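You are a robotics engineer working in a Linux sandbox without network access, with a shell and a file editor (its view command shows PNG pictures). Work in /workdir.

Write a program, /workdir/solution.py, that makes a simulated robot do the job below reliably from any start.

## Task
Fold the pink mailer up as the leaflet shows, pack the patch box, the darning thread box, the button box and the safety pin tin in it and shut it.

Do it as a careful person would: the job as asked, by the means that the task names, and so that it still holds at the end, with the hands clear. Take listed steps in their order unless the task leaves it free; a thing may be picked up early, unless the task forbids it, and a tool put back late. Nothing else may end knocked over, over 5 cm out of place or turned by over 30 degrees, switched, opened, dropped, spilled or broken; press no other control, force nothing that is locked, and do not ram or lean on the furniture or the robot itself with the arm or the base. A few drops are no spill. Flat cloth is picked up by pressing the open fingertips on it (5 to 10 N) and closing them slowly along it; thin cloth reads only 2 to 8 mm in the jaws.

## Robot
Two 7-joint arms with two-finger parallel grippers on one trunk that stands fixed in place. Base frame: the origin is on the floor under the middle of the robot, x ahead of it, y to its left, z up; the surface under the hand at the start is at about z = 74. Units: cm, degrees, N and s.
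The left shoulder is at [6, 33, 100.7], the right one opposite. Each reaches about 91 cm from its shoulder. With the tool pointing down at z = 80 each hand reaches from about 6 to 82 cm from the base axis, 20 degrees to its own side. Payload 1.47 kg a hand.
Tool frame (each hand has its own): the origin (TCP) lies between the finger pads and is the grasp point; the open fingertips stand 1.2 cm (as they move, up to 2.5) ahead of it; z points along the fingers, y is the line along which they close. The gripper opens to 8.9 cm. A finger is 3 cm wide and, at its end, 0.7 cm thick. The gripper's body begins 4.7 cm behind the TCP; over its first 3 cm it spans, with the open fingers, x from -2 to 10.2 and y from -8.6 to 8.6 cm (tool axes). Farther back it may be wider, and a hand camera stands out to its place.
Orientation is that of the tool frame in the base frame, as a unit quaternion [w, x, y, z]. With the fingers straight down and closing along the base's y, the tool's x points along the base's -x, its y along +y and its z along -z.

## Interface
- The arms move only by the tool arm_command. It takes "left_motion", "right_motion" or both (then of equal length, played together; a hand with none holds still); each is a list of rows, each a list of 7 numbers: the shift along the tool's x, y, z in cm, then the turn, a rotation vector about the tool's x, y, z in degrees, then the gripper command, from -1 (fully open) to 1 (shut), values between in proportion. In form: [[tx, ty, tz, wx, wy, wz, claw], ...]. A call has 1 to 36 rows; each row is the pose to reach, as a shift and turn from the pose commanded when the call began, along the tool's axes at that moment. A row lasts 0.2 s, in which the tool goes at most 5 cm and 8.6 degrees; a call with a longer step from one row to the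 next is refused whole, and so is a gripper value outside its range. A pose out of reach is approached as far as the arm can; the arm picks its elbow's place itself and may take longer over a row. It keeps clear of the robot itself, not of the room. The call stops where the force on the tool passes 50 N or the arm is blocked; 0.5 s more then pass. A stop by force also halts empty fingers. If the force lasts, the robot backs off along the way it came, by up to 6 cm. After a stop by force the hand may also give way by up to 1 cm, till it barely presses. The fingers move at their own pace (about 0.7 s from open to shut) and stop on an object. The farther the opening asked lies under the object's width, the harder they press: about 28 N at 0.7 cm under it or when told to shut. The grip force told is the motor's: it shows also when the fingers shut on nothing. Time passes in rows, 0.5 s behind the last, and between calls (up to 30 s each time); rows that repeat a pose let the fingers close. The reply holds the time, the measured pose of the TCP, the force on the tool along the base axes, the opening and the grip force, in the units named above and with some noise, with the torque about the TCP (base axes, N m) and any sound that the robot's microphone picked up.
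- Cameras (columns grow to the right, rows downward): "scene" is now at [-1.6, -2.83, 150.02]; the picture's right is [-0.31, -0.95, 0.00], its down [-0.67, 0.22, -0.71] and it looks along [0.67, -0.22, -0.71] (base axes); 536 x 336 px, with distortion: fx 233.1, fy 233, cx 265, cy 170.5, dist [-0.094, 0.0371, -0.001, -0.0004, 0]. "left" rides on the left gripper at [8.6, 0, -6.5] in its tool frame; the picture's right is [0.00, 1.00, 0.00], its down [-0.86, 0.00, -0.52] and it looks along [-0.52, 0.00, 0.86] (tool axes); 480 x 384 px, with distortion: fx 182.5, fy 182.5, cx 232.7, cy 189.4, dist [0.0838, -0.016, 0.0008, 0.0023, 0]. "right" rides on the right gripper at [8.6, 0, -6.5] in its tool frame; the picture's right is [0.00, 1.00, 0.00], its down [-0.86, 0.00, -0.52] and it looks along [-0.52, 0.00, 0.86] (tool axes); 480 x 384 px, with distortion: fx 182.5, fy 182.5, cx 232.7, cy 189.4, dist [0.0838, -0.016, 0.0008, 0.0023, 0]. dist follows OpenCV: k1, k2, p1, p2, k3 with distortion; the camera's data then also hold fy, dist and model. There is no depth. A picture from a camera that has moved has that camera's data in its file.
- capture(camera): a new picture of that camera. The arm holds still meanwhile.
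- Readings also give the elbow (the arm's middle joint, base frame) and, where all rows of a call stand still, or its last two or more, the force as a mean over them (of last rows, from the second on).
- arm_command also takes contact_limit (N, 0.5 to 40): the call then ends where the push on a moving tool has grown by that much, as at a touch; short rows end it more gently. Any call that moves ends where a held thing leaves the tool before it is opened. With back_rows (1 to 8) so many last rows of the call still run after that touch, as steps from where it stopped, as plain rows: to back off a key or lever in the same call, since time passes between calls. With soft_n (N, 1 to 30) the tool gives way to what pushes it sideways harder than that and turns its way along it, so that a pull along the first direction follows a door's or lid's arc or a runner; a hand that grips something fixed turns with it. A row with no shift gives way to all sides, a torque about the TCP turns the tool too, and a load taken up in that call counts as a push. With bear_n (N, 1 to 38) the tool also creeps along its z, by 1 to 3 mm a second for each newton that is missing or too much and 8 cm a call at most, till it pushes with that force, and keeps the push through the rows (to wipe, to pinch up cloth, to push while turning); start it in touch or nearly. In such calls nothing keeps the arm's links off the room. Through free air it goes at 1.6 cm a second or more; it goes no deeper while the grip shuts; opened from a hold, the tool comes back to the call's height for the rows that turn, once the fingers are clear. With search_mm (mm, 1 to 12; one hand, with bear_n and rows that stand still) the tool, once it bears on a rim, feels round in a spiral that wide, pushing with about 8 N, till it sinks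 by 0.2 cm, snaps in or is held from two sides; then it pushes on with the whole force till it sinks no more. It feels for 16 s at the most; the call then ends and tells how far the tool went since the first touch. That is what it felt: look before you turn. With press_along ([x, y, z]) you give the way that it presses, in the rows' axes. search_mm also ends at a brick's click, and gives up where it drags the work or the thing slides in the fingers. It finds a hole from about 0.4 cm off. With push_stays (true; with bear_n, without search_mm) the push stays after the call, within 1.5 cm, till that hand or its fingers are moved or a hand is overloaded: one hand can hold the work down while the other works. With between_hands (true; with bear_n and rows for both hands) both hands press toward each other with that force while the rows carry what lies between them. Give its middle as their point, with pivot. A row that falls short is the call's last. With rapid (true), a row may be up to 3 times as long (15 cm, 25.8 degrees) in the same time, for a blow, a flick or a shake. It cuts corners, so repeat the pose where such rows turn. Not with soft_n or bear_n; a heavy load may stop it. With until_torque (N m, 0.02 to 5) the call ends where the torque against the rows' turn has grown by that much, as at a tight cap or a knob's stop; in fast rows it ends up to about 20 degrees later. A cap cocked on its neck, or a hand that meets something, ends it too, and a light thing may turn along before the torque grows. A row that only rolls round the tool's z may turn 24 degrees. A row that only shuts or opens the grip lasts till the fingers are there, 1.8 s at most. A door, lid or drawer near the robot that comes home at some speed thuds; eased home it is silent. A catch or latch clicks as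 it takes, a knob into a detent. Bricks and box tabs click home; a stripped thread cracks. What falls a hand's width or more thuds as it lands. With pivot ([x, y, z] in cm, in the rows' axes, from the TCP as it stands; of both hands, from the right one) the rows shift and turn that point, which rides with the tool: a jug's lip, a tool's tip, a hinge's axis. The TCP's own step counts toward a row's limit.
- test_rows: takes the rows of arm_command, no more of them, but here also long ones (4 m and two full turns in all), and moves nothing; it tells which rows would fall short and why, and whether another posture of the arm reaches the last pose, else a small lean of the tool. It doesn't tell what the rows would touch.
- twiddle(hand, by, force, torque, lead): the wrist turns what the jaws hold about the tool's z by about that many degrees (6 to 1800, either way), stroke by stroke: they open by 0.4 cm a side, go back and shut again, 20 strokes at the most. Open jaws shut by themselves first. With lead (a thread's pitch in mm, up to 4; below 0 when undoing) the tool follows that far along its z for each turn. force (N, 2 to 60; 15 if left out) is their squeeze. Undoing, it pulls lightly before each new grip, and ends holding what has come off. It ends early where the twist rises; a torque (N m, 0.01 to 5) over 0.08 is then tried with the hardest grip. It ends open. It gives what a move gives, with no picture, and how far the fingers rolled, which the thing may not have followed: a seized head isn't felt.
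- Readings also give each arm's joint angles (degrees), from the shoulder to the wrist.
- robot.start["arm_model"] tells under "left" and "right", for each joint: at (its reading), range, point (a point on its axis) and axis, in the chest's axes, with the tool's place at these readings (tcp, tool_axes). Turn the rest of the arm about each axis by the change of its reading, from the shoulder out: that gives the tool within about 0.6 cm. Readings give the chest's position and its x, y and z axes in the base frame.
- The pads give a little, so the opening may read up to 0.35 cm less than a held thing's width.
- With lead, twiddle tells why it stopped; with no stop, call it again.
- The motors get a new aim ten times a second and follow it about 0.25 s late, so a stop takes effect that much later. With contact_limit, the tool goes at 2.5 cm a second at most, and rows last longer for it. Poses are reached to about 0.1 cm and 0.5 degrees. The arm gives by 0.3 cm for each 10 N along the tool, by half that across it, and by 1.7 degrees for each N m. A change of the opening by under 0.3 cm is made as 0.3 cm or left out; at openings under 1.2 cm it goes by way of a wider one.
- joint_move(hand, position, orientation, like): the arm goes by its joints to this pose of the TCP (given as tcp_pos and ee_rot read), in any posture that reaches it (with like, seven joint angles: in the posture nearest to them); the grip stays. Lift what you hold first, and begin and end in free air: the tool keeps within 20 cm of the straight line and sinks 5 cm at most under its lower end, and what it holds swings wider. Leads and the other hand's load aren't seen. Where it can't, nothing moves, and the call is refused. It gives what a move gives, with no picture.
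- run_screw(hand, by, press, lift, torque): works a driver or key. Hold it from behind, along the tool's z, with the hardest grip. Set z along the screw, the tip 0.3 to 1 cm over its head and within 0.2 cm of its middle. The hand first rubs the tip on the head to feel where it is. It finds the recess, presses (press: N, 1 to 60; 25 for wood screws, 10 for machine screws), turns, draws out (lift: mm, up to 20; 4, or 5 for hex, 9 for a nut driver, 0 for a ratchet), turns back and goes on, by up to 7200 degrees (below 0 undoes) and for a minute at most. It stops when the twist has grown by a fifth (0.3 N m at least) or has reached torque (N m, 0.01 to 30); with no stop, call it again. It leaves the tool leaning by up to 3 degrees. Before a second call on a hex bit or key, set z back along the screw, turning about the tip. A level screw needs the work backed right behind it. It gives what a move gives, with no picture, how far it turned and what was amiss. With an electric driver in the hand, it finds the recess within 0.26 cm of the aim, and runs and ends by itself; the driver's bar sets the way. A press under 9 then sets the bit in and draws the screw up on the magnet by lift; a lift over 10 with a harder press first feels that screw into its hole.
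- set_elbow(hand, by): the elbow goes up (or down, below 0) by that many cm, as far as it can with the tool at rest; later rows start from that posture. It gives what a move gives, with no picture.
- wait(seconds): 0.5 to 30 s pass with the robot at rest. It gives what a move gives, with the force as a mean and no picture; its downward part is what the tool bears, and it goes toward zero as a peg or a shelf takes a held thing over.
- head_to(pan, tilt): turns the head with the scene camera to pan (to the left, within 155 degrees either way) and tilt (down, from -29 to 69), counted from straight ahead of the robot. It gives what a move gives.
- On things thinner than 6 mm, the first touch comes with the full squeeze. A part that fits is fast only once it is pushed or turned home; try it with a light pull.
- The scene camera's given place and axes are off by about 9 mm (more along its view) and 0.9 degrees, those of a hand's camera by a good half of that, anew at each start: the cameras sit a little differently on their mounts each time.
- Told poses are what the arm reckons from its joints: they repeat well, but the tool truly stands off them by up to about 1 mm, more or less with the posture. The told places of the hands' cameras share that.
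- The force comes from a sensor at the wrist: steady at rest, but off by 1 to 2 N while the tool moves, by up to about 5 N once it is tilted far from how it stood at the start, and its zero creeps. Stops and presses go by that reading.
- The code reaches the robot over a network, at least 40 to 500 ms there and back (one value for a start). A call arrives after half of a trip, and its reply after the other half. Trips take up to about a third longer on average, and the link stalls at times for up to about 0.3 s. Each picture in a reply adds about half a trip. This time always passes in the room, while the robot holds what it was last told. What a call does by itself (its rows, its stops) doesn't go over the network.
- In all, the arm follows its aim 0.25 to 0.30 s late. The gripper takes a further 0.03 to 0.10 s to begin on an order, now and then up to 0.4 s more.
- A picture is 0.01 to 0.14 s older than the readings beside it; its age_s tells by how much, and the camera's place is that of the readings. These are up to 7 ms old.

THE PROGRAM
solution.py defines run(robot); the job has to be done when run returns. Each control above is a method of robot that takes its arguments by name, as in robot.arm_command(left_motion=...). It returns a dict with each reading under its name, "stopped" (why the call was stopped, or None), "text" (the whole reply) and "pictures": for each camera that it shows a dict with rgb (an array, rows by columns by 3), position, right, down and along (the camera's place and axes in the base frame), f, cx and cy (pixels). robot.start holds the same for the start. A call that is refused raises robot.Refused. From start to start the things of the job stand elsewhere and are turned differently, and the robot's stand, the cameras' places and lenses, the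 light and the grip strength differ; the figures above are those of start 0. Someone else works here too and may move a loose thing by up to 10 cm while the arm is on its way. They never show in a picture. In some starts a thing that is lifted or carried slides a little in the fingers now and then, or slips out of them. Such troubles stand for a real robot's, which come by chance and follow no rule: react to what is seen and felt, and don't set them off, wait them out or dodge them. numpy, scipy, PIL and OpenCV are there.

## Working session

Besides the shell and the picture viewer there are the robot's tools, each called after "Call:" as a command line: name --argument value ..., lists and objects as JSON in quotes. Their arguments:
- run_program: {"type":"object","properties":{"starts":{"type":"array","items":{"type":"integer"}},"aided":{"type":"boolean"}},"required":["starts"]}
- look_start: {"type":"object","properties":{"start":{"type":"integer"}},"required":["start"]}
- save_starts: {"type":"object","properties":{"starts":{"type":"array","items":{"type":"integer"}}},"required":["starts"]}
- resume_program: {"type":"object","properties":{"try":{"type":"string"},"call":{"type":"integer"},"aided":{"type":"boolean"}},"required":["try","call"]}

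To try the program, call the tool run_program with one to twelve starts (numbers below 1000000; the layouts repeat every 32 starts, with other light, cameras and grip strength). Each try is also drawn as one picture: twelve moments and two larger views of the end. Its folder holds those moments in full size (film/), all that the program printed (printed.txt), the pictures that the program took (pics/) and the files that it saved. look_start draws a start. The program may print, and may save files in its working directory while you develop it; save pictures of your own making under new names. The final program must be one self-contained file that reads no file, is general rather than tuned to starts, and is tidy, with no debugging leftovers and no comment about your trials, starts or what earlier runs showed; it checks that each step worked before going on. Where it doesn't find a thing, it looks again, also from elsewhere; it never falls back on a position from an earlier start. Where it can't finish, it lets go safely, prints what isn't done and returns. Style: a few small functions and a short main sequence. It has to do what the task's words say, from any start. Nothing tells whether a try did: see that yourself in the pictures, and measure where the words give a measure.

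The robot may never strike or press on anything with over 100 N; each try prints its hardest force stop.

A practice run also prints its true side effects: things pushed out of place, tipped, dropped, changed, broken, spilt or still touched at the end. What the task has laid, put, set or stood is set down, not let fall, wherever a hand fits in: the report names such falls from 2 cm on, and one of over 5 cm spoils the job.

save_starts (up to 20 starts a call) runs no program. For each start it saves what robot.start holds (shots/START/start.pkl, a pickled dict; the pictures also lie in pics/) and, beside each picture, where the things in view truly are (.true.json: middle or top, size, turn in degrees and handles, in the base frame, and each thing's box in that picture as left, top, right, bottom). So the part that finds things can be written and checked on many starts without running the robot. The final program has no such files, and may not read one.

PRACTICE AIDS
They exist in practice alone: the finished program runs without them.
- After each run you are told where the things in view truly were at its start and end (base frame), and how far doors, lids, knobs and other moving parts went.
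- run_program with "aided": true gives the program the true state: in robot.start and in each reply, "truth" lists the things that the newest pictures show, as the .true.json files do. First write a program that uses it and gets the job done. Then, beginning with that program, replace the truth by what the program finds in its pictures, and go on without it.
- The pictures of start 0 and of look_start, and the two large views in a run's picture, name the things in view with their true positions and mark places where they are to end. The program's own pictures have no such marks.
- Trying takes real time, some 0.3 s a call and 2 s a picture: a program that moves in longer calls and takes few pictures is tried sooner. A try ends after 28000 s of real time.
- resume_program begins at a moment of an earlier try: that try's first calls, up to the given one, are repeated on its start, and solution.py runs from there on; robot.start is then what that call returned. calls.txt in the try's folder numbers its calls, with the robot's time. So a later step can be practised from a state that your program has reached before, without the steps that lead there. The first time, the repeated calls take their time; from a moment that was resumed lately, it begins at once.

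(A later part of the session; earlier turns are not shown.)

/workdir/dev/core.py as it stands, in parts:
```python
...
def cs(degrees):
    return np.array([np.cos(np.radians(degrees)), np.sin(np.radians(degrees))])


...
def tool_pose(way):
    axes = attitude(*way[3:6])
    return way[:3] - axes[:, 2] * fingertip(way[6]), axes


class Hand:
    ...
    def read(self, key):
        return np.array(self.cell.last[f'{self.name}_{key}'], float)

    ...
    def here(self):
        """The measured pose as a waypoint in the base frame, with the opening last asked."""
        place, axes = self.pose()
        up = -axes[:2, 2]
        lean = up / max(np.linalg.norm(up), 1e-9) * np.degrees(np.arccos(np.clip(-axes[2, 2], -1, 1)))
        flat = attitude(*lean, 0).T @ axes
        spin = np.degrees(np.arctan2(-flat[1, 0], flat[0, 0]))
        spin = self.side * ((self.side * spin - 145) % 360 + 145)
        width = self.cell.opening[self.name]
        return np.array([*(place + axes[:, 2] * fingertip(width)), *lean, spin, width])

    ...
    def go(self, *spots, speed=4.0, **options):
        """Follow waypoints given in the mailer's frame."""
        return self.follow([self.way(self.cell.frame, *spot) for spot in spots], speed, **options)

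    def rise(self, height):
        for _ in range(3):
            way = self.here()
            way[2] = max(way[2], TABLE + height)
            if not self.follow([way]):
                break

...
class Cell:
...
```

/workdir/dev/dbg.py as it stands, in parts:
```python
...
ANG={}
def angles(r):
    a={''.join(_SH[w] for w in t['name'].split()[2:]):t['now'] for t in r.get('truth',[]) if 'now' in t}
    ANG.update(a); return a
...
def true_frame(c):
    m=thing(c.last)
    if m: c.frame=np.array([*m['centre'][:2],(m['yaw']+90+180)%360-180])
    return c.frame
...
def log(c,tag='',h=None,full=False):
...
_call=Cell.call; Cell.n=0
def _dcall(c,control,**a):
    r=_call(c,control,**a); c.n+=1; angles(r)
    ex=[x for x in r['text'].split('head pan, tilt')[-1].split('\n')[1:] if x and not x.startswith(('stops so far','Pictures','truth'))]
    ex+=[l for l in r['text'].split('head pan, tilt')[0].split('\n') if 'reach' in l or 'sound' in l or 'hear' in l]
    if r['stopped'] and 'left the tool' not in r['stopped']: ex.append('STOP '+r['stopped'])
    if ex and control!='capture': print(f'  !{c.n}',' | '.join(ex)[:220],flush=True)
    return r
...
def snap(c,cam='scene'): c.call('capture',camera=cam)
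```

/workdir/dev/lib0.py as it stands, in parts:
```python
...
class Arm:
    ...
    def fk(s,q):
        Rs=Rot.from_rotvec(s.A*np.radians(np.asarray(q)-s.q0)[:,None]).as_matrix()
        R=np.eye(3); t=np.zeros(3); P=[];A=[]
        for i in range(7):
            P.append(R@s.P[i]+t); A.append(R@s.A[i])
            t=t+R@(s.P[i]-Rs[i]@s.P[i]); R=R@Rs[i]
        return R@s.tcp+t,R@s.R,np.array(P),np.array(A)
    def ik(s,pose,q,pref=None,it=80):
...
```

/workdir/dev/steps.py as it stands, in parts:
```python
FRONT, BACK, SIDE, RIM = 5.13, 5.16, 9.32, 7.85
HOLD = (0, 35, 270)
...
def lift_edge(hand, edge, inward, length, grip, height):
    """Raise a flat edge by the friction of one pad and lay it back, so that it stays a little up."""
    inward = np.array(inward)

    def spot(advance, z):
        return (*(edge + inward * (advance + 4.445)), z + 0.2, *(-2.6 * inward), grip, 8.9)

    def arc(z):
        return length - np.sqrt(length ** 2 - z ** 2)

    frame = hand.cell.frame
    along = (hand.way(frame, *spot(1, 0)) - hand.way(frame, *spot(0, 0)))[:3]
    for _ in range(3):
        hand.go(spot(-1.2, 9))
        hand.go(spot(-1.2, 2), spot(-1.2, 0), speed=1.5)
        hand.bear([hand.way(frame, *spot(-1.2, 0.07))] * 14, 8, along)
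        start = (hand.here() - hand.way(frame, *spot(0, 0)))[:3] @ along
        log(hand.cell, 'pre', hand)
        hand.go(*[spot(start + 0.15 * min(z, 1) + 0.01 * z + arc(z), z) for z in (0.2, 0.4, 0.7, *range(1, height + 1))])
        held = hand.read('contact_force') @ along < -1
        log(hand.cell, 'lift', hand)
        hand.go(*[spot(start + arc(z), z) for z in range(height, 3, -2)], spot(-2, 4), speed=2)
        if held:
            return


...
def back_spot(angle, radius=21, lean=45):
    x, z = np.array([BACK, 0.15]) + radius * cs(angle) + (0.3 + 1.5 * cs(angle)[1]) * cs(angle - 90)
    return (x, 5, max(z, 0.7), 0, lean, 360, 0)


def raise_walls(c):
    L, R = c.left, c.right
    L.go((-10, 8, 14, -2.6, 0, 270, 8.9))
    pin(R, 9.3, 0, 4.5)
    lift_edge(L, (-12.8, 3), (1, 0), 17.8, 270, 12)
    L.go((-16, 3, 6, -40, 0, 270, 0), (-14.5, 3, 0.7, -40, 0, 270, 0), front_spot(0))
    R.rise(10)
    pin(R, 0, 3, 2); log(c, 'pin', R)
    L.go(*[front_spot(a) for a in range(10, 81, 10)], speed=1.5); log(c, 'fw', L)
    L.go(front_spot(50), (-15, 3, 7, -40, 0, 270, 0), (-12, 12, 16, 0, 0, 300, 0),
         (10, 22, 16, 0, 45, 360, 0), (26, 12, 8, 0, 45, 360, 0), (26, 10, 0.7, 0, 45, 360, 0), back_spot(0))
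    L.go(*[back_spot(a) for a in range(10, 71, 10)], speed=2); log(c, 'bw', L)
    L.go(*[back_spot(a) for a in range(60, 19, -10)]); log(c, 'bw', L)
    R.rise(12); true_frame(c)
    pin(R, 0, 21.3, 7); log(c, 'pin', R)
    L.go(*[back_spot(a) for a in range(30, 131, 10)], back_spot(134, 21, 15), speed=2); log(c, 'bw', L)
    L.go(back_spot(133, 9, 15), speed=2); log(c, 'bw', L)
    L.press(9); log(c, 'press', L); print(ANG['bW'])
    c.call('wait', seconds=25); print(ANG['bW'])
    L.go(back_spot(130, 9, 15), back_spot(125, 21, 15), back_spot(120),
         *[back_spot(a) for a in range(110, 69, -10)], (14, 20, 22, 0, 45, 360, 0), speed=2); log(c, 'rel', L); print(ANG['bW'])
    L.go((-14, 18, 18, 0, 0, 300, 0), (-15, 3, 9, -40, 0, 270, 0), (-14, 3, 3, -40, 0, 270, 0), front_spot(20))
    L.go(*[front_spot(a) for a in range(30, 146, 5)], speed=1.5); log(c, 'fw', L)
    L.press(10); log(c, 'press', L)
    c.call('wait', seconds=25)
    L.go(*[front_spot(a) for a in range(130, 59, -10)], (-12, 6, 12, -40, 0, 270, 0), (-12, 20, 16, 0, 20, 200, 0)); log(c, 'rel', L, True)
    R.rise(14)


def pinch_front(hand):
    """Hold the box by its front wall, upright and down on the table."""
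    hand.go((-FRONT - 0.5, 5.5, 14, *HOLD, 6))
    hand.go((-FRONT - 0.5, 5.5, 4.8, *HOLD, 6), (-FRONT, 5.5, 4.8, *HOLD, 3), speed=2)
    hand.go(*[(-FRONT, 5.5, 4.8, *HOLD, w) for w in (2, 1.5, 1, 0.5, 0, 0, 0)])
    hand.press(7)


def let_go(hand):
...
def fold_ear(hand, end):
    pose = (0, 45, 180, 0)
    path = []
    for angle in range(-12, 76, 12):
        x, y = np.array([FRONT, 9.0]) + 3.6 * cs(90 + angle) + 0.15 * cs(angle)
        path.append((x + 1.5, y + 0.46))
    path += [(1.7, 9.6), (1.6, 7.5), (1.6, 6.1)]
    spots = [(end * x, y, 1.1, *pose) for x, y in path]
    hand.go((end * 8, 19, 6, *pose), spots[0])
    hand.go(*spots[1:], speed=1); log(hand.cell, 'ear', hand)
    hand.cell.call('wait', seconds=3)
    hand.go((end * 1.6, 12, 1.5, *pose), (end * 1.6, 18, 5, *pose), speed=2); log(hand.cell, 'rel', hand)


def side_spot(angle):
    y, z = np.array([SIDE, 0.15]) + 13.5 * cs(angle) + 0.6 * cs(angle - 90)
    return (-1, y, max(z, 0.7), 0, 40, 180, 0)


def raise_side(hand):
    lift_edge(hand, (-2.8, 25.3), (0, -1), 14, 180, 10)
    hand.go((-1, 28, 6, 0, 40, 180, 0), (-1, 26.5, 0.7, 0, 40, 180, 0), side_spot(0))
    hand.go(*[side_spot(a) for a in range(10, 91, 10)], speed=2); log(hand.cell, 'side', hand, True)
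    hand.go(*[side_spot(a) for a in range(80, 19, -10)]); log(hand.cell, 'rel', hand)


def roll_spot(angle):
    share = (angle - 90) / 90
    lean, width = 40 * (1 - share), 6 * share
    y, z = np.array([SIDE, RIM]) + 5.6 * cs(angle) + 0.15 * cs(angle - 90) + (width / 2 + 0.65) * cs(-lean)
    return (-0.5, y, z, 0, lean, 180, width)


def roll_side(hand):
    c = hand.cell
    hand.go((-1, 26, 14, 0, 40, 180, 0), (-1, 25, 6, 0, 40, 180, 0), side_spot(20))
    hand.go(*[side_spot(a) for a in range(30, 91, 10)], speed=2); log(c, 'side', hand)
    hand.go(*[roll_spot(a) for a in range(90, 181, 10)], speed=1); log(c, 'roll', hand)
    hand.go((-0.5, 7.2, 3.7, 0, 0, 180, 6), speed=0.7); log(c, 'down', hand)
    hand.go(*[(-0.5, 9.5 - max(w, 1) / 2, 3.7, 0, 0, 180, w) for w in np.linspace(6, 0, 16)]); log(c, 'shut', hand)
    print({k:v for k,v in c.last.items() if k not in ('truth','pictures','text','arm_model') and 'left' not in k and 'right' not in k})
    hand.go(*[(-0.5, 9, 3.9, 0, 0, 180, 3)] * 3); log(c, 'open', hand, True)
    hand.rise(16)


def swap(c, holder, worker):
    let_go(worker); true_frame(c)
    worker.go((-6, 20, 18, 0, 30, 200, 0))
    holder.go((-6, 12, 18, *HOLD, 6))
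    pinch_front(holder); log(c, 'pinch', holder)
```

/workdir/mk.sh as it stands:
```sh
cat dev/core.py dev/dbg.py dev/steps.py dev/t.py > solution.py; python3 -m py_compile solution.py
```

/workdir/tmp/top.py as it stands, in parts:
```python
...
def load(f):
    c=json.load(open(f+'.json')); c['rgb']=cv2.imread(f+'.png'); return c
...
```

```bash
cd /workdir; grep -v "^  !.*so far: [0-9]* N$" runs/039_start19/printed.txt | cut -c1-200 | head -70; grep -m3 "hardest" runs/039_start19/printed.txt
```

```text
pre   #8 L[-8.2  3.1  0.2] F[-8.7  0.1  4.4]  tip-base0.1,tip-fW0.0
lift  #9 L[-3.4  3.1 12.3] F[-7.9  3.2  5.2] LoW=3 RoW=3 bW=37 fW=11 dM[1.3 0.1 0. ] tilt37 
  !12 stopped in row 3 (right hand): the held thing left the tool; the commanded pose is now the measured one
pin   #17 R[ 0.2 -2.8  1.1] F[ 0.2  0.2 23.3] LoW=0 RoW=0 bW=11 fW=22 dM[ 0.6  0.  -2. ] tilt0 tip-base0.0
fw    #18 L[-6.8  2.9  6.4] F[-2.8 -1.6 -0.2] fW=74 dM[ 0.6  0.  -2. ] tilt0 tip-fW0.0,finger-fW0.1
bw    #20 L[13.9  5.  19.3] F[0.9 0.  0.7] T=3 bW=68 fW=35 l=9 dM[ 0.6  0.  -2. ] tilt0 
bw    #21 L[25.2  5.1  6.5] F[ 0.7  0.2 -0.1] bW=28 l=1 dM[ 0.6  0.  -2. ] tilt0 finger-T0.0,knuckle-T0.0
  !22 stopped in row 3 (right hand): the held thing left the tool; the commanded pose is now the measured one
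pin   #27 R[  0.1 -21.2   1. ] F[-1.  -0.1 23. ]  dM[ 0.  0. -1.] tilt0 tip-RiW0.0
bw    #28 L[-8.4  5.  16.3] F[0.7 0.2 0.9] l=6 
bw    #29 L[0.1 5.  7.6] F[1.  0.2 0.9] T=1 bW=132 l=4 tip-l0.1
press #31 L[0.2 5.  6.2] F[ 0.7 -0.3  4.5] LbE=-4 RbE=-4 bW=138 tip-l0.0
138.0
145.5
rel   #33 L[13.9 20.  21.6] F[-0.1 -0.1  0.3] LbE=-9 RbE=-9 bW=86 
85.9
fw    #35 L[-0.3  3.   4.3] F[-1.   0.2  3.2] fW=127 l=1 dM[ 1.8 -0.1 -4. ] tilt0 tip-fW0.0,finger-fW0.0
press #37 L[-0.4  3.   3.1] F[-1.3  0.6  5.2] fW=135 dM[ 1.8 -0.1 -4. ] tilt0 tip-fW0.0,finger-fW0.0
rel   #39 L[-12.1  20.   15.7] F[ 0.2 -0.3  0.2] RbE=-9 bW=85 fW=83 dM[ 1.8 -0.1 -4. ] tilt0 
  !40 stopped in row 3 (right hand): the held thing left the tool; the commanded pose is now the measured one
pinch #46 R[-5.2 -5.4  4.7] F[0.3 2.2 5.9] w0.27 RbE=-9 bW=83 fW=90 dM[ 0.1 -0.2  0. ] tilt0 tip-fW0.0,finger-fW0.0,finger-RfE0.1
ear   #48 L[-1.6  6.1  1.1] F[1.1 0.2 0.7] LfE=150 dM[ 0.1 -0.4  0. ] tilt0 tip-base0.4,tip-LfE0.0,finger-LfE0.3
rel   #50 L[-1.6 17.9  5. ] F[ 0.2 -0.4  0.1] LfE=86 dM[ 0.1 -0.4  0. ] tilt0 
ear   #52 L[1.2 5.7 0.9] F[1.  0.2 0.8] LbE=140 LfE=107 bW=85 dM[ 0.3 -0.5  0. ] tilt0 tip-base0.2,tip-LbE0.0,finger-LfE0.4,finger-LbE0.0,knuckle-LfE0.4,conn-LG0.0
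rel   #54 L[ 1.6 18.   5. ] F[ 0.6 -0.2  0.1] LbE=80 LfE=86 dM[ 0.1 -0.4  0. ] tilt0 
pinch #63 L[-5.1  5.5  4.8] F[0.9 1.2 7. ] w0.31 LfE=76 bW=80 tip-fW0.0,finger-fW0.0,finger-LfE0.0
  !64 hardest press of base, trunk or arm so far: 62 N | stopped in row 4 (right hand): the arm was blocked (forearm on something outside); the commanded pose is now the measured one | STOP stopped in
  !65 hardest press of base, trunk or arm so far: 67 N | stopped in row 2 (right hand): the arm was blocked; the commanded pose is now the measured one | STOP stopped in row 2 (right hand): the arm wa
ear   #65 R[ -6.4 -19.   11.6] F[ 0.7 -0.  -0.4]  
  !67 hardest press of base, trunk or arm so far: 67 N | stopped in row 2 (right hand): the arm was blocked (forearm on something outside); the commanded pose is now the measured one | STOP stopped in
rel   #67 R[ -6.1 -18.8  11.2] F[ 0.6  0.1 -0.5]  
  !68 hardest press of base, trunk or arm so far: 67 N | stopped in row 2 (right hand): the arm was blocked (forearm on something outside); the commanded pose is now the measured one | STOP stopped in
  !69 hardest press of base, trunk or arm so far: 67 N | stopped in row 3 (right hand): the arm was blocked (forearm on something outside); the commanded pose is now the measured one | STOP stopped in
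ear   #69 R[ -4.9 -16.4  10. ] F[ 0.5  0.4 -0.6] bW=79 
  !71 hardest press of base, trunk or arm so far: 67 N | stopped in row 3 (right hand): the arm was blocked (forearm on something outside); the commanded pose is now the measured one | STOP stopped in
rel   #71 R[ -3.9 -15.9   8.9] F[ 0.7  0.1 -0.5]  
pre   #74 R[ -2.8 -20.2   0.2] F[ 0.5 -7.5  0.2]  dM[0.1 0.4 0. ] tilt0 tip-RoW0.1,tip-RiW0.0
lift  #75 R[ -2.9 -15.3  10.3] F[0.4 0.5 0.2] RWt=3 
pre   #79 R[ -2.8 -20.2   0.2] F[ 0.7 -7.7  2.2]  dM[0.1 0.4 0. ] tilt0 tip-RoW0.1,tip-RiW0.0,finger-RiW0.4
lift  #80 R[ -2.8 -15.4  10.4] F[ 0.2  0.3 -0.1] RWt=9 
pre   #84 R[ -2.7 -20.1   0.2] F[-0.1 -8.   2.4]  dM[0.1 0.4 0. ] tilt0 tip-RoW0.1,tip-RiW0.2,finger-RiW0.0
lift  #85 R[ -2.9 -15.2  10.3] F[0.1 0.7 0.4] RWt=11 
  !87 hardest press of base, trunk or arm so far: 67 N | stopped in row 4 (right hand): the arm was blocked (forearm on something outside); the commanded pose is now the measured one | STOP stopped in
  !88 hardest press of base, trunk or arm so far: 67 N | stopped in row 2 (right hand): the arm was blocked (forearm on something outside); the commanded pose is now the measured one | STOP stopped in
side  #88 R[ -1.7 -25.    4.7] F[ 0.4 -0.1  0. ] LbE=80 LfE=76 RWt=11 bW=78 fW=88 dM[ 0.  -0.1 -1. ] tilt1 
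  !89 hardest press of base, trunk or arm so far: 67 N | stopped in row 2 (right hand): the arm was blocked (forearm on something outside); the commanded pose is now the measured one | STOP stopped in
rel   #89 R[ -1.7 -24.    5.3] F[ 0.4  0.1 -0.2]  
  !90 hardest press of base, trunk or arm so far: 67 N | stopped in row 2 (right hand): the arm was blocked (forearm on something outside); the commanded pose is now the measured one | STOP stopped in
  !94 hardest press of base, trunk or arm so far: 67 N | stopped in row 3 (right hand): the arm was blocked (forearm on something outside); the commanded pose is now the measured one | STOP stopped in
pinch #99 R[-5.1 -5.5  4.8] F[-0.2  0.8  7.7] w0.27  dM[ 0.2 -0.3  0. ] tilt0 tip-fW0.0,finger-fW0.0,finger-RfE0.1
pre   #102 L[-2.7 20.2  0.3] F[1.2 7.6 0.8]  dM[ 0.3 -0.6  0. ] tilt0 tip-LoW0.2,tip-LiW0.0
lift  #103 L[-2.8 15.3 10.2] F[ 0.4 -0.2  0.2] LWt=3 dM[ 0.3 -0.4  0. ] tilt0 
pre   #107 L[-2.7 20.2  0.2] F[-0.3  7.5  1.8] bW=77 dM[ 0.3 -0.6  0. ] tilt0 tip-LoW0.1,tip-LiW0.0
lift  #108 L[-3.  15.4 10.2] F[0.3 0.8 0. ] LWt=30 LiW=15 LoW=20 dM[ 0.4 -0.5  0. ] tilt0 tip-LiW0.0
pre   #112 L[-2.8 20.1  0.2] F[0.  7.  3.8] LWt=9 LiW=1 LoW=-0 dM[ 0.4 -0.5 -1. ] tilt0 tip-LoW0.1,tip-LiW0.2,finger-LiW0.0
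lift  #113 L[-2.9 15.3 10.2] F[ 0.2  1.1 -0.1] LWt=30 LfE=78 LiW=14 LoW=22 dM[ 0.4 -0.5 -1. ] tilt0 tip-LiW0.0
side  #116 L[-1.   9.9 13.7] F[0.9 0.3 0.5] LWt=27 LbE=84 LfE=88 LiW=10 LoW=71 RbE=-9 fW=89 dM[ 0.4 -0.4 -1. ] tilt0 tip-LiW0.0,finger-LiW0.4
rel   #117 L[-1.  22.2  4.1] F[ 0.3 -0.3  0.5] LWt=14 LiW=3 LoW=32 dM[ 0.4 -0.4 -1. ] tilt0 
side  #119 L[-1.   9.9 13.6] F[0.9 0.3 0.2] LWt=20 LbE=85 LiW=6 LoW=77 dM[ 0.3 -0.4  0. ] tilt0 tip-LiW0.0,finger-LiW0.3
roll  #120 L[-0.5  7.5  8.1] F[-0.3 -0.1  2.6] LWt=59 LbE=90 LfE=90 LiW=35 LoW=90 dM[ 0.3 -0.4  0. ] tilt0 tip-LiW0.1
down  #121 L[-0.6  7.1  3.6] F[-0.2 -1.1  0.6] LWt=72 LiW=66 LoW=88 dM[ 0.3 -0.4  0. ] tilt0 tip-LiW0.2,finger-LoW0.4
shut  #122 L[-0.5  8.9  3.7] F[-1.  -2.5 -0.1] w0.97 LWt=68 LiW=112 LoW=90 dM[ 0.2 -0.1  0. ] tilt0 tip-LfE0.2,tip-LbE0.3,tip-LoW0.0,tip-LiW0.1,finger-LfE0.2,finger-LoW0.0,finger-LiW0.1
{'stopped': None, 'clock': 383.0, 'chest position': [-0.0, -0.02, 100.72], 'chest axes': [[1.0, 0.0, 0.0002], [0.0, 1.0, 0.0], [-0.0002, 0.0, 1.0]], 'head pan, tilt': [1.3, 55.6], 'hardest press of ba
open  #123 L[-0.4  9.1  3.8] F[ 0.3 -1.4  0.5] LWt=62 LbE=89 LfE=89 LiW=105 LoW=90 bW=77 fW=89 dM[ 0.2 -0.1  0. ] tilt0 tip-LiW0.0,finger-LiW0.3
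pinch #133 L[-5.1  5.5  4.8] F[ 1.2 -1.6  6.3] w0.27 LWt=43 LbE=76 LfE=83 LiW=71 LoW=31 dM[0.1 0.2 0. ] tilt0 tip-fW0.0,finger-fW0.0,finger-LfE0.0,knuckle-LiW0.0
  !134 hardest press of base, trunk or arm so far: 67 N | stopped in row 3 (right hand): the arm was blocked (forearm on something outside); the commanded pose is now the measured one | STOP stopped i
  !135 hardest press of base, trunk or arm so far: 81 N | stopped in row 2 (right hand): the arm was blocked (forearm on something outside); the commanded pose is now the measured one | STOP stopped i
side  #135 R[ -2.6 -24.1  15. ] F[ 0.9  0.1 -0.6]  dM[-0.   0.3  0. ] tilt0 
  !136 hardest press of base, trunk or arm so far: 81 N | stopped in row 2 (right hand): the arm was blocked; the commanded pose is now the measured one | STOP stopped in row 2 (right hand): the arm w
roll  #136 R[ -2.4 -24.2  15.2] F[ 0.4 -0.1 -0.8]  dM[-0.   0.2  0. ] tilt0 
  !64 hardest press of base, trunk or arm so far: 62 N | stopped in row 4 (right hand): the arm was blocked (forearm on something outside); the commanded pose is now the measured one | STOP stopped in row 4 (right hand): the a
  !65 hardest press of base, trunk or arm so far: 67 N | stopped in row 2 (right hand): the arm was blocked; the commanded pose is now the measured one | STOP stopped in row 2 (right hand): the arm was blocked; the commanded p
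  !66 hardest press of base, trunk or arm so far: 67 N
```

View /workdir/runs/039_start19/film.png

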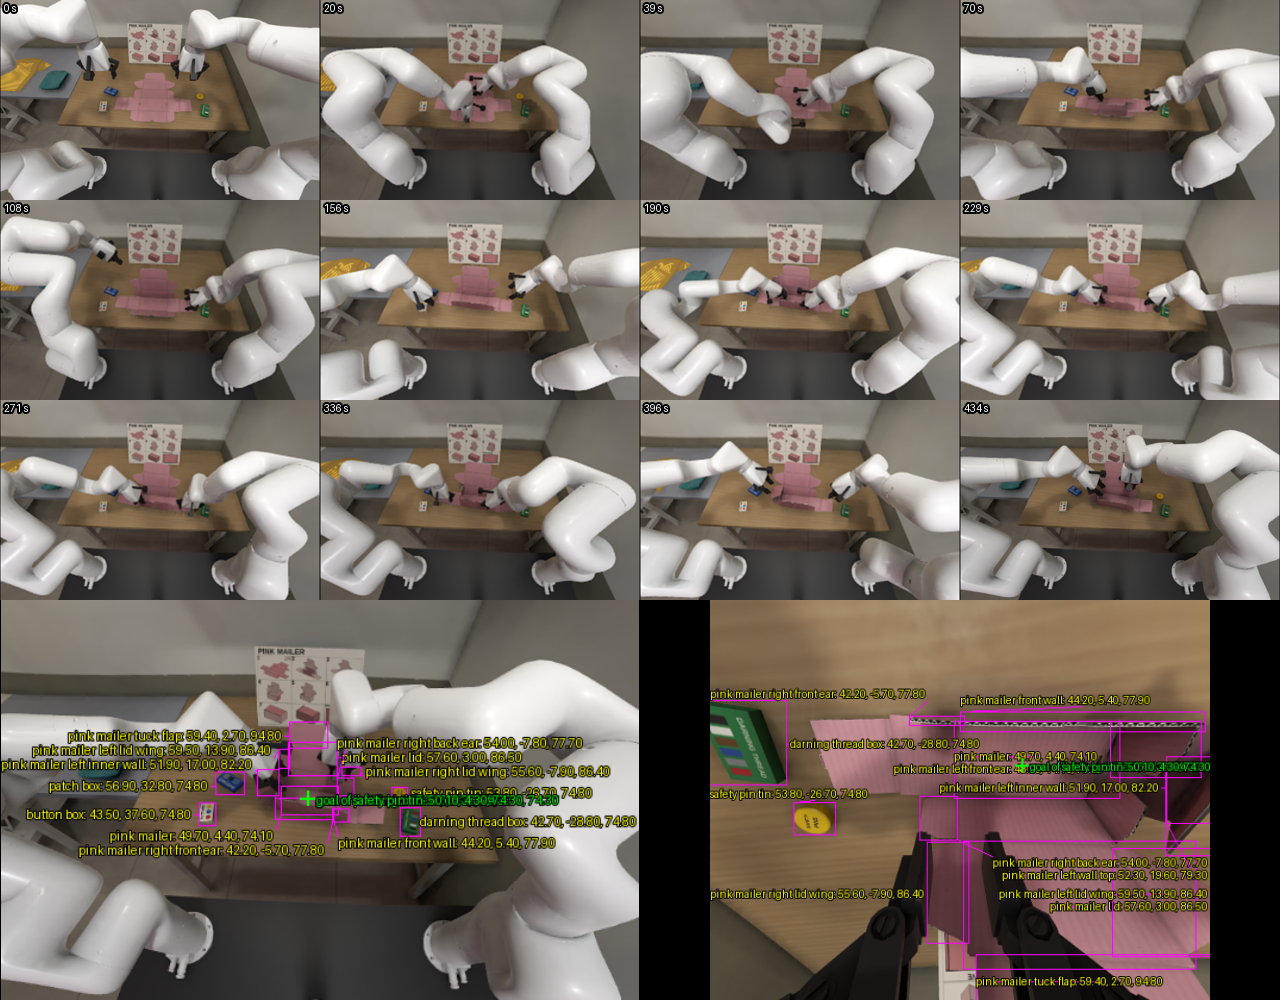

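```bash
cd /workdir; python3 - <<'EOF'
import pickle,numpy as np,json
np.set_printoptions(precision=1,suppress=True,linewidth=200)
st=pickle.load(open('shots/19/start.pkl','rb'))
for h in ('left','right'):
    m=st['arm_model'][h]; print(h,np.array(m['range']).tolist(),st[h+'_joint angles'],st[h+'_elbow']); print(np.array(m['point']).tolist())
for n in range(32):
    st=pickle.load(open(f'shots/{n}/start.pkl','rb')); print(n,st['left_joint angles'],st['right_joint angles']) if n%5==0 else 0
EOF
python3 - <<'EOF'
s=open('/workdir/dev/dbg.py').read()
s=s.replace("""    r=_call(c,control,**a); c.n+=1; angles(r)
""","""    r=_call(c,control,**a); c.n+=1; angles(r)
    with open('trace.txt','a') as f: f.write(repr((c.n,control,[(h.here().round(1).tolist(),r[h.name+'_joint angles'],r[h.name+'_elbow']) for h in (c.left,c.right)],dict(ANG)))+'\\n')
""").replace("('stops so far','Pictures','truth')","('stops so far','Pictures','truth','hardest press')").replace("    if r['stopped'] and 'left the tool' not in r['stopped']: ex.append('STOP '+r['stopped'])\n","    ex=[x.replace('; the commanded pose is now the measured one','') for x in ex if 'left the tool' not in x]\n")
open('/workdir/dev/dbg.py','w').write(s)
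EOF
```

```text
left [[-175.0, 175.0], [-116.0, 118.0], [-175.0, 175.0], [-3.0, 181.0], [-175.0, 175.0], [-95.0, 178.0], [-175.0, 175.0]] [34.3, -29.3, -16.0, 124.1, -7.7, 84.3, -158.9] [-1.4, 39.81, 128.7]
[[6.0, 33.0, 0.0], [6.0, 33.0, 0.0], [-5.82, 41.08, 25.56], [-1.37, 39.79, 28.03], [31.52, 28.24, 32.26], [31.52, 28.24, 32.26], [38.61, 25.49, 22.56]]
right [[-175.0, 175.0], [-116.0, 118.0], [-175.0, 175.0], [-3.0, 181.0], [-175.0, 175.0], [-95.0, 178.0], [-175.0, 175.0]] [42.7, -8.1, -13.4, 114.7, -2.0, 73.2, -150.1] [7.5, -33.21, 130.4]
[[6.0, -33.0, 0.0], [6.0, -33.0, 0.0], [2.98, -35.78, 29.01], [7.52, -33.25, 29.73], [38.0, -15.98, 27.21], [38.0, -15.98, 27.21], [44.57, -12.19, 17.5]]
0 [38.8, -17.7, -14.7, 119.3, -4.5, 77.9, -154.2] [71.9, -19.8, -57.7, 118.6, -17.4, 72.9, -159.1]
5 [39.8, -9.7, -24.1, 123.9, -4.4, 65.1, -162.0] [112.0, -40.9, -88.3, 104.9, -41.6, 79.9, -146.9]
10 [80.4, -20.1, -63.0, 122.8, -19.3, 67.7, -153.5] [98.4, -30.1, -67.3, 121.4, -28.9, 73.3, -136.8]
15 [38.9, -16.2, -14.7, 125.3, -4.3, 70.4, -153.9] [93.0, -35.7, -63.1, 121.1, -32.0, 78.8, -138.0]
20 [38.3, -18.5, -14.5, 117.3, -4.6, 80.7, -154.6] [81.9, -26.3, -48.8, 120.1, -19.9, 78.7, -139.7]
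25 [38.9, -16.2, -13.9, 114.9, -3.7, 81.0, -153.9] [95.4, -41.2, -56.3, 113.8, -33.1, 91.7, -134.2]
30 [61.2, -24.1, -22.6, 119.9, -9.1, 82.6, -138.5] [88.9, -47.0, -53.8, 120.9, -36.2, 91.2, -134.9]
```

```bash
cd /workdir; cat > tmp/post.py <<'EOF'
import sys,pickle; sys.path.insert(0,'dev')
import numpy as np
from lib0 import Arm
from core import tool_pose
np.set_printoptions(precision=0,suppress=True,linewidth=200)
st=pickle.load(open('shots/19/start.pkl','rb'))
A=Arm(st['arm_model']['left']); A.lim=A.lim.copy(); A.lim[6]=[-720,720]
def family(way,q0):
    """postures along the self-motion, j7 unlimited"""
    pose=tool_pose(np.array(way,float)); q,e=A.ik(pose,q0,it=200); out=[]
    if e>.2: return []
    for sgn in (1,-1):
        p=q.copy(); prev=None
        for k in range(60):
            t,R,P,Ax=A.fk(p); out.append((P[3].copy(),p.copy()))
            J=np.vstack([np.cross(Ax,t-P).T/30,Ax.T]); n=np.linalg.svd(J)[2][-1]
            n*=sgn*np.sign(n[0]) if prev is None else np.sign(n@prev); prev=n
            p,e=A.ik(pose,p+n*5,it=10)
            if e>.2: break
    return out
def reach(way,n=12):
    w0=np.array([45,15,100,0,0,270,0.]); q=np.array([34,-29,-16,124,-8,84,-70.])
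    for t in np.linspace(0,1,n): q,e=A.ik(tool_pose(w0+(np.array(way)-w0)*t),q)
    return q
if __name__=='__main__':
  for mx,my in ((47,0),(55,0),(47,-7),(47,7)):
    print('mailer',mx,my)
    for name,w in dict(ear0=(-8,19,6,0,45,180),ear1=(7.4,12.8,1,0,45,180),ear2=(-1.6,6,1,0,45,180),side0=(-1,26,1,0,40,180),side90=(-1,10,13,0,40,180),lift=(-2.8,21,0,0,2,180),nut=(-1,7,4,0,0,180),pinch=(-5,5.5,4.8,0,35,270)).items():
        way=[mx+w[0],my+w[1],74+w[2],*w[3:],0]; F=family(way,reach(way))
        s=f'{name:7s}'
        for ey in (33,43,50,56):
            C=[f for f in F if f[0][2]>112 and abs(f[0][1]-ey)<1.5]
            if C: f=max(C,key=lambda f:f[0][2]); s+=f' | y{ey} z{f[0][2]:.0f} j5={f[1][4]:.0f} j6={f[1][5]:.0f} j7={f[1][6]:.0f}'
        print(s)
EOF
python3 tmp/post.py
```

```text
mailer 47 0
ear0    | y33 z130 j5=63 j6=52 j7=-233 | y43 z129 j5=48 j6=39 j7=-223 | y50 z126 j5=28 j6=30 j7=-209
ear1    | y33 z123 j5=65 j6=48 j7=-227 | y43 z121 j5=39 j6=32 j7=-212 | y50 z116 j5=5 j6=25 j7=-188
ear2    | y33 z126 j5=77 j6=35 j7=-232 | y43 z122 j5=49 j6=15 j7=-216 | y50 z117 j5=0 j6=8 j7=-179
side0   | y33 z127 j5=57 j6=51 j7=-236 | y43 z126 j5=42 j6=41 j7=-226 | y50 z124 j5=19 j6=33 j7=-210 | y56 z119 j5=-9 j6=32 j7=-189
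side90  | y33 z130 j5=57 j6=48 j7=-208 | y43 z128 j5=32 j6=34 j7=-191 | y50 z124 j5=2 j6=29 j7=-169 | y56 z117 j5=-31 j6=33 j7=-145
lift    | y33 z129 j5=-3 j6=25 j7=-162 | y43 z126 j5=-42 j6=33 j7=-133 | y50 z121 j5=-62 j6=47 j7=-121 | y56 z114 j5=-75 j6=63 j7=-114
nut     | y33 z127 j5=-23 j6=40 j7=-131 | y43 z120 j5=-56 j6=57 j7=-109
pinch   | y33 z129 j5=63 j6=27 j7=-120 | y43 z125 j5=18 j6=12 j7=-88 | y50 z120 j5=-36 j6=15 j7=-48
mailer 55 0
ear0    | y33 z128 j5=60 j6=53 j7=-229 | y43 z127 j5=44 j6=41 j7=-219 | y50 z124 j5=21 j6=33 j7=-202 | y56 z118 j5=-8 j6=31 j7=-181
ear1    | y33 z119 j5=58 j6=52 j7=-218 | y43 z117 j5=28 j6=38 j7=-202
ear2    | y33 z123 j5=65 j6=37 j7=-222 | y43 z119 j5=31 j6=21 j7=-201 | y50 z113 j5=-14 j6=18 j7=-169
side0   | y33 z124 j5=55 j6=55 j7=-230 | y43 z123 j5=36 j6=44 j7=-218 | y50 z121 j5=15 j6=38 j7=-204 | y56 z116 j5=-12 j6=38 j7=-184
side90  | y33 z128 j5=51 j6=50 j7=-204 | y43 z125 j5=22 j6=37 j7=-185 | y50 z120 j5=-9 j6=35 j7=-163 | y56 z112 j5=-40 j6=44 j7=-142
lift    | y33 z126 j5=-5 j6=31 j7=-163 | y43 z123 j5=-42 j6=40 j7=-137 | y50 z118 j5=-61 j6=53 j7=-126
nut     | y33 z123 j5=-28 j6=48 j7=-133 | y43 z114 j5=-64 j6=70 j7=-113
pinch   | y33 z127 j5=50 j6=30 j7=-113 | y43 z123 j5=8 j6=20 j7=-83 | y50 z116 j5=-37 j6=25 j7=-51
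mailer 47 -7
ear0    | y33 z130 j5=74 j6=46 j7=-230 | y43 z128 j5=54 j6=27 j7=-219 | y50 z124 j5=29 j6=18 j7=-201
ear1    | y33 z123 j5=63 j6=37 j7=-220 | y43 z118 j5=27 j6=22 j7=-198 | y50 z112 j5=-18 j6=20 j7=-166
ear2    | y33 z124 j5=77 j6=23 j7=-227 | y43 z118 j5=28 j6=4 j7=-194
side0   | y33 z127 j5=64 j6=45 j7=-232 | y43 z126 j5=43 j6=31 j7=-219 | y50 z122 j5=14 j6=23 j7=-199 | y56 z117 j5=-19 j6=24 j7=-174
side90  | y33 z130 j5=58 j6=39 j7=-201 | y43 z127 j5=23 j6=25 j7=-177 | y50 z121 j5=-19 j6=24 j7=-147
lift    | y33 z128 j5=-14 j6=27 j7=-144 | y43 z124 j5=-50 j6=39 j7=-119 | y50 z116 j5=-70 j6=57 j7=-108
nut     | y33 z123 j5=-36 j6=48 j7=-116
pinch   | y33 z127 j5=56 j6=17 j7=-108 | y43 z122 j5=-22 j6=8 j7=-49 | y50 z113 j5=-68 j6=25 j7=-17
mailer 47 7
ear0    | y33 z130 j5=53 j6=58 j7=-236 | y43 z129 j5=40 j6=48 j7=-226 | y50 z126 j5=21 j6=40 j7=-212 | y56 z121 j5=-4 j6=38 j7=-193
ear1    | y33 z124 j5=60 j6=53 j7=-230 | y43 z122 j5=43 j6=41 j7=-220 | y50 z119 j5=16 j6=33 j7=-202 | y56 z114 j5=-12 j6=33 j7=-182
ear2    | y33 z127 j5=73 j6=45 j7=-236 | y43 z124 j5=52 j6=27 j7=-224 | y50 z120 j5=22 j6=17 j7=-202 | y56 z115 j5=-20 j6=17 j7=-171
side0   | y33 z126 j5=55 j6=61 j7=-242 | y43 z126 j5=39 j6=49 j7=-231 | y50 z124 j5=19 j6=42 j7=-216 | y56 z120 j5=-4 j6=40 j7=-200
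side90  | y33 z130 j5=52 j6=54 j7=-213 | y43 z128 j5=31 j6=42 j7=-198 | y50 z125 j5=10 j6=37 j7=-182 | y56 z120 j5=-15 j6=38 j7=-164
lift    | y33 z129 j5=5 j6=25 j7=-178 | y43 z127 j5=-35 j6=30 j7=-148 | y50 z123 j5=-56 j6=41 j7=-134 | y56 z118 j5=-68 j6=53 j7=-127
nut     | y33 z128 j5=-12 j6=36 j7=-146 | y43 z124 j5=-45 j6=48 j7=-122 | y50 z116 j5=-66 j6=65 j7=-110
pinch   | y33 z130 j5=63 j6=37 j7=-128 | y43 z127 j5=31 j6=21 j7=-106 | y50 z123 j5=-7 j6=18 j7=-78 | y56 z117 j5=-44 j6=25 j7=-51
```

```bash
cd /workdir; python3 - <<'EOF'
s=open('dev/core.py').read()
s=s.replace("""        spin = self.side * ((self.side * spin - 145) % 360 + 145)
""","""        wound = self.side * (self.read('joint angles')[6] + 350)
        spin += 360 * round((wound - spin) / 360)
""")
open('dev/core.py','w').write(s)
s=open('dev/steps.py').read()
s=s.replace(" 5.5, 14, *HOLD"," 4.3, 14, *HOLD").replace(" 5.5, 4.8, *HOLD"," 4.3, 5, *HOLD")
s=s.replace("pose = (0, 45, 180, 0)","pose = (0, 45, 540, 0)")
s=s.replace("(-12, 20, 16, 0, 20, 200, 0)); log","(-8, 22, 16, 0, 45, 360, 0), (-8, 22, 16, 0, 45, 540, 0)); log")
a=s.index("def side_spot")
s=s[:a]+'''def side_spot(angle):
    y, z = np.array([SIDE, 0.15]) + 13.5 * cs(angle) + 0.6 * cs(angle - 90)
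    return (-1.5, y, max(z, 0.7), 0, 40, 360, 0)


def raise_side(hand):
    hand.go((-4, 24, 16, 0, 40, 360, 0), (-2.8, 23, 14, 0, 2.6, 360, 8.9))
    lift_edge(hand, (-2.8, 25.3), (0, -1), 8.2, 360, 6)
    hand.go((-1.5, 28, 6, 0, 40, 360, 0), (-1.5, 26.5, 0.7, 0, 40, 360, 0), side_spot(0)); log(hand.cell, 'wedge', hand)
    hand.go(*[side_spot(a) for a in range(10, 91, 10)], speed=2); log(hand.cell, 'side', hand, True)
    hand.go(*[side_spot(a) for a in range(80, 39, -10)], (-2, 26, 14, 0, 40, 360, 0)); log(hand.cell, 'rel', hand)


def straighten(hand):
    hand.go((-2, 24, 24, 0, 45, 360, 0), (15, 18, 24, 0, 45, 360, 0), back_spot(65))
    hand.go(*[back_spot(a) for a in range(70, 116, 5)], speed=2); log(hand.cell, 'lid', hand)
    hand.go(*[back_spot(a) for a in range(110, 79, -10)], (9, 18, 24, 0, 45, 360, 0), speed=2); log(hand.cell, 'rel', hand)


def roll_spot(angle):
    width = 6 * (angle - 90) / 90
    y, z = np.array([SIDE, RIM]) + 5.6 * cs(angle) + 0.15 * cs(angle - 90)
    return (-1, y + width / 2 + 0.65, z, -8, 0, 180, width)


def roll_side(hand):
    c = hand.cell
    edge = [(-1, SIDE + 0.9 + 15.8 * cs(a)[0], 15.8 * cs(a)[1] - 2.3, -8, 0, 180, 0) for a in range(30, 91, 10)]
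    hand.go((-4, 24, 22, 0, 10, 270, 0), (-1, 27, 18, -8, 0, 180, 0), (-1, 27, 8, -8, 0, 180, 0), edge[0])
    hand.go(*edge, speed=2); log(c, 'side', hand)
    hand.go(*[roll_spot(a) for a in range(90, 181, 10)], speed=1); log(c, 'roll', hand)
    hand.go((-0.3, 7.2, 3.7, -8, 0, 180, 6), speed=0.7); log(c, 'down', hand)
    hand.go(*[(-0.3, 9.5 - max(w, 1) / 2, 3.7, -8, 0, 180, w) for w in np.linspace(6, 0, 16)]); log(c, 'shut', hand)
    hand.go(*[(-0.3, 9, 3.9, -8, 0, 180, 3)] * 3); log(c, 'open', hand, True)
    hand.rise(16)


def swap(c, holder, worker):
    let_go(worker); true_frame(c)
    worker.go((-6, 22, 18, 0, 35, 300, 0))
    holder.go((-6, 12, 18, *HOLD, 6))
    pinch_front(holder); log(c, 'pinch', holder)
'''
s=s.replace("(0.2, 0.4, 0.7, *range(1, height + 1))])","(0.2, 0.4, 0.7, *np.linspace(1, height, 12))])")
s=s.replace("for z in range(height, 3, -2)], spot(-2, 4), speed=2)","for z in np.linspace(height, 4, 5)], spot(-2, 4), speed=2)")
open('dev/steps.py','w').write(s)
EOF
cat > dev/t.py <<'EOF'
def run(robot):
    c=Cell(robot); L,R=c.left,c.right; true_frame(c)
    raise_walls(c); true_frame(c)
    pinch_front(R); log(c,'pinch',R,True)
    fold_ear(L,-1); fold_ear(L,1); L.go((-4,22,16,0,45,540,0),(-4,22,16,0,45,360,0))
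    swap(c,L,R); R.go((-8, 22, 16, 0, 45, 360, 0), (-8, 22, 16, 0, 45, 540, 0))
    fold_ear(R,-1); fold_ear(R,1); R.go((-4,22,16,0,45,540,0),(-4,22,16,0,45,360,0)); raise_side(R)
    swap(c,R,L)
    raise_side(L); straighten(L); roll_side(L)
    swap(c,L,R)
    roll_side(R); let_go(L); log(c,'end',None,True); snap(c)
EOF
sh mk.sh; cat > dev/elb.py <<'EOF'
import sys,numpy as np
T=[eval(l) for l in open(f'runs/{sys.argv[1]}/trace.txt')]
for k,h in enumerate('LR'):
    s=1-2*k; e=np.array([t[2][k][2] for t in T]); q=np.array([t[2][k][1] for t in T]); i=np.argsort(-s*e[:,1])[:3]
    print(h,'elbow out',[(T[j][0],float(s*e[j,1])) for j in i],'x min',e[:,0].min(),'z min',e[:,2].min(),'q',q.min(0).round().tolist(),q.max(0).round().tolist())
    if len(sys.argv)>2:
        last=None
        for t in T:
            if t[2][k][0]!=last and (last is None or abs(np.array(t[2][k][2])-le).max()>float(sys.argv[2])): print(' ',t[0],np.round(t[2][k][0]).astype(int).tolist(),np.round(t[2][k][1]).astype(int).tolist(),np.round(t[2][k][2]).astype(int).tolist()); le=np.array(t[2][k][2]); last=t[2][k][0]
EOF
```

```text
(no output)
```

Call:
run_program --starts '[19]' --aided true

```text
start 19: the program ran to its end; ended at 437 s after 131 calls; force stops 1, the hardest at 50 N; side effects: none; picture: runs/040_start19/film.png
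truly, at the start (base frame, cm): pink mailer middle [46.8, 5.0, 74.1], turned -90.0 degrees; patch box middle [56.3, 35.4, 74.8], turned 68.0 degrees; pink mailer inside top [47.2, 5.0, 74.3], turned -90.0 degrees; darning thread box middle [42.7, -28.8, 74.8], turned -16.0 degrees; button box middle [43.5, 37.6, 74.8], turned 9.0 degrees; safety pin tin middle [53.8, -26.7, 74.8], turned 160.0 degrees; pink mailer right wall top middle [46.8, -12.4, 74.1], turned to 0.0 degrees (shut 90.0, open 0.0); pink mailer right outer wall middle [46.8, -8.2, 74.1], turned to -0.0 degrees (shut 90.0, open 0.0); pink mailer right inner wall middle [46.8, -16.5, 74.1], turned to 0.0 degrees (shut 90.0, open 0.0); pink mailer right front ear middle [37.9, -6.3, 74.1], turned to -0.0 degrees (shut 90.0, open 0.0); pink mailer right back ear middle [55.7, -6.3, 74.1], turned to 0.0 degrees (shut 90.0, open 0.0); pink mailer front wall middle [37.8, 5.0, 74.1], turned to -0.0 degrees (shut 90.0, open 0.0); pink mailer left inner wall middle [46.8, 26.5, 74.1], turned to 0.0 degrees (shut 90.0, open 0.0); pink mailer left wall top middle [46.8, 22.4, 74.1], turned to 0.0 degrees (shut 90.0, open 0.0); pink mailer left front ear middle [37.9, 16.3, 74.1], turned to -0.0 degrees (shut 90.0, open 0.0); pink mailer back wall middle [55.8, 5.0, 74.1], turned to -0.0 degrees (shut 90.0, open 0.0)
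truly, at the end (base frame, cm): pink mailer middle [49.4, 5.9, 74.1], turned -96.0 degrees; patch box middle [56.3, 35.7, 74.8], turned 69.0 degrees; pink mailer inside top [49.8, 5.8, 74.3], turned -96.0 degrees; darning thread box middle [42.7, -28.8, 74.8], turned -16.0 degrees; button box middle [43.5, 37.6, 74.8], turned 9.0 degrees; safety pin tin middle [53.8, -26.7, 74.8], turned 160.0 degrees; pink mailer right lid wing middle [54.0, -5.7, 86.6], turned to -1.0 degrees (shut 90.0, open 0.0); pink mailer right inner wall middle [48.2, -4.9, 82.3], turned to 68.5 degrees (shut 90.0, open 0.0); pink mailer tuck flap middle [54.5, 5.3, 95.2], turned to 1.4 degrees (shut 90.0, open 0.0); pink mailer lid middle [55.1, 5.2, 86.8], turned to 10.8 degrees (shut 90.0, open 0.0); pink mailer right wall top middle [47.8, -8.3, 80.4], turned to 36.7 degrees (shut 90.0, open 0.0); pink mailer left lid wing middle [56.4, 16.2, 86.7], turned to 0.0 degrees (shut 90.0, open 0.0); pink mailer left front ear middle [47.2, 15.3, 78.1], turned to 86.9 degrees (shut 90.0, open 0.0); pink mailer right front ear middle [45.1, -3.0, 78.1], turned to 82.8 degrees (shut 90.0, open 0.0); pink mailer right back ear middle [51.7, -3.6, 78.1], turned to 85.4 degrees (shut 90.0, open 0.0); pink mailer front wall middle [43.9, 6.5, 77.9], turned to 83.8 degrees (shut 90.0, open 0.0)
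truly, parts that move: pink mailer right wall top turns from 90 (shut) to 0 (open) degrees: 0 at the start, -0.6 to 67.1 on the way, 36.7 at the end; pink mailer right outer wall turns from 90 (shut) to 0 (open) degrees: -0 at the start, -0 to 90.3 on the way, 90.3 at the end; pink mailer right inner wall turns from 90 (shut) to 0 (open) degrees: 0 at the start, 0 to 114.4 on the way, 68.5 at the end; pink mailer right front ear turns from 90 (shut) to 0 (open) degrees: -0 at the start, -7.3 to 145.7 on the way, 82.8 at the end; pink mailer right back ear turns from 90 (shut) to 0 (open) degrees: 0 at the start, -8.5 to 147.5 on the way, 85.4 at the end; pink mailer front wall turns from 90 (shut) to 0 (open) degrees: -0 at the start, -0 to 140.1 on the way, 83.8 at the end; pink mailer left inner wall turns from 90 (shut) to 0 (open) degrees: 0 at the start, -0.1 to 38.1 on the way, 15.7 at the end; pink mailer left wall top turns from 90 (shut) to 0 (open) degrees: 0 at the start, -0.1 to 13.9 on the way, 0.6 at the end
n row 3 (right hand): the force on the tool passed its limit at 50 N (the readings are from after the stop)
side  #82 R[ -1.1 -23.2   1.9] F[ 0.3  0.4 -0.5] LbE=81 LfE=87 RWt=3 RiW=20 bW=79 fW=90 dM[-0.   1.7  1. ] tilt0 tip-RiW0.0,finger-RiW0.0
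rel   #83 R[ -2.  -26.1  14.1] F[ 0.5  0.5 -0.4] RiW=23 dM[0.1 1.7 1. ] tilt0 
pinch #92 R[-5.  -4.3  4.6] F[0.5 0.4 5.9] w0.27 RoW=17 dM[ 0.3 -0.2 -1. ] tilt0 tip-fW0.0,finger-fW0.0
pre   #96 L[-2.8 20.4  0.3] F[0.2 7.7 1. ]  dM[ 0.3 -0.4  0. ] tilt0 tip-LoW0.2,tip-LiW0.0
lift  #97 L[-2.8 17.4  6.3] F[-0.6  4.2  3.6] LWt=14 LiW=38 dM[ 0.4 -0.5 -1. ] tilt0 tip-LiW0.0
wedge #99 L[-1.5 22.8  0.7] F[0.3 0.4 0.4] LWt=3 LiW=20 LoW=4 dM[ 0.3 -0.3 -1. ] tilt0 finger-LiW0.0
side  #100 L[-1.6  9.9 13.6] F[0.3 0.3 0.3] LWt=8 LfE=88 LiW=27 LoW=74 RbE=85 RfE=83 RoW=17 bW=78 fW=90 dM[ 0.3 -0.3 -1. ] tilt0 tip-LiW0.0
rel   #101 L[-2.  26.  14.1] F[ 0.4 -0.2  0.2] LiW=16 RWt=1 dM[ 0.3 -0.3 -1. ] tilt0 
lid   #103 L[-2.1  5.1 20.1] F[3.1 0.1 1.3] RlG=-5 RoW=4 T=6 bW=93 fW=92 l=28 dM[ 0.2 -0.2  0. ] tilt4 tip-T0.0,finger-T0.0
rel   #104 L[ 8.9 17.9 23.8] F[ 0.6 -0.3  0. ] RlG=-1 RoW=11 bW=88 fW=90 l=11 dM[ 0.3 -0.2  0. ] tilt0 
side  #106 L[-1.  10.2 13.6] F[ 0.2 -0.2  0. ] T=2 dM[ 0.3 -0.2 -1. ] tilt0 
  HANDS 1.2 at call 107
roll  #107 L[-0.9  7.4  7.9] F[ 0.3 -0.1  0.2] LoW=13 dM[ 0.3 -0.2 -1. ] tilt0 conn-T0.1
down  #108 L[-0.3  7.2  3.7] F[ 0.5 -0.3  0.5] LWt=1 dM[ 0.3 -0.2 -1. ] tilt0 tip-LbE0.3,finger-LbE0.3,conn-l0.3,conn-T0.3,conn-LG0.4
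shut  #109 L[-0.2  8.9  3.8] F[ 0.6 -2.9  0.2] w0.31 LbE=89 LfE=89 bW=84 dM[ 0.2 -0.2 -1. ] tilt0 tip-LfE0.0,tip-LbE0.0,finger-LfE0.0,finger-LbE0.0
open  #110 L[-0.3  9.   3.8] F[ 0.5 -0.2  0.7] LbE=81 LfE=87 LoW=13 RbE=85 RfE=82 RoW=11 bW=84 fW=90 dM[ 0.2 -0.2 -1. ] tilt0 
pinch #120 L[-5.1  4.3  4.6] F[0.3 0.7 8.4] w0.27  tip-fW0.0,finger-fW0.0
side  #122 R[ -1.1 -10.3  13.5] F[ 0.2 -0.6  0.6] RWt=12 RfE=87 RiW=50 RoW=60 tip-RiW0.0
  HANDS 1.4 at call 123
roll  #123 R[-0.9 -7.3  8.4] F[-2.2 -0.3  8.2] RbE=88 RfE=89 RiW=89 RoW=81 tip-RiW0.0
down  #124 R[-0.2 -7.5  3.4] F[ 2.  -3.9  4.7] RWt=65 RbE=90 RiW=82 RoW=90 dM[0.1 0.3 0. ] tilt0 
shut  #125 R[-0.3 -8.8  3.7] F[ 1.2 -3.1  4.3] w3.39 RWt=67 RiW=113 dM[-0.1  0.5  0. ] tilt0 
open  #126 R[-0.3 -8.9  3.9] F[ 1.2 -0.7  4.3] LbE=81 LfE=87 LoW=14 RWt=65 RbE=90 RfE=90 RiW=114 RoW=90 fW=90 dM[-0.   0.4  0. ] tilt0 
end   #130 L[-5.3  4.5 15.9] F[ 0.5 -0.6  0.1] R[-0.5 -8.9 16. ] F[ 0.1  0.9 -0.1] LfE=87 RWt=37 RbE=85 RfE=83 RiW=68 fW=84 l=11
```

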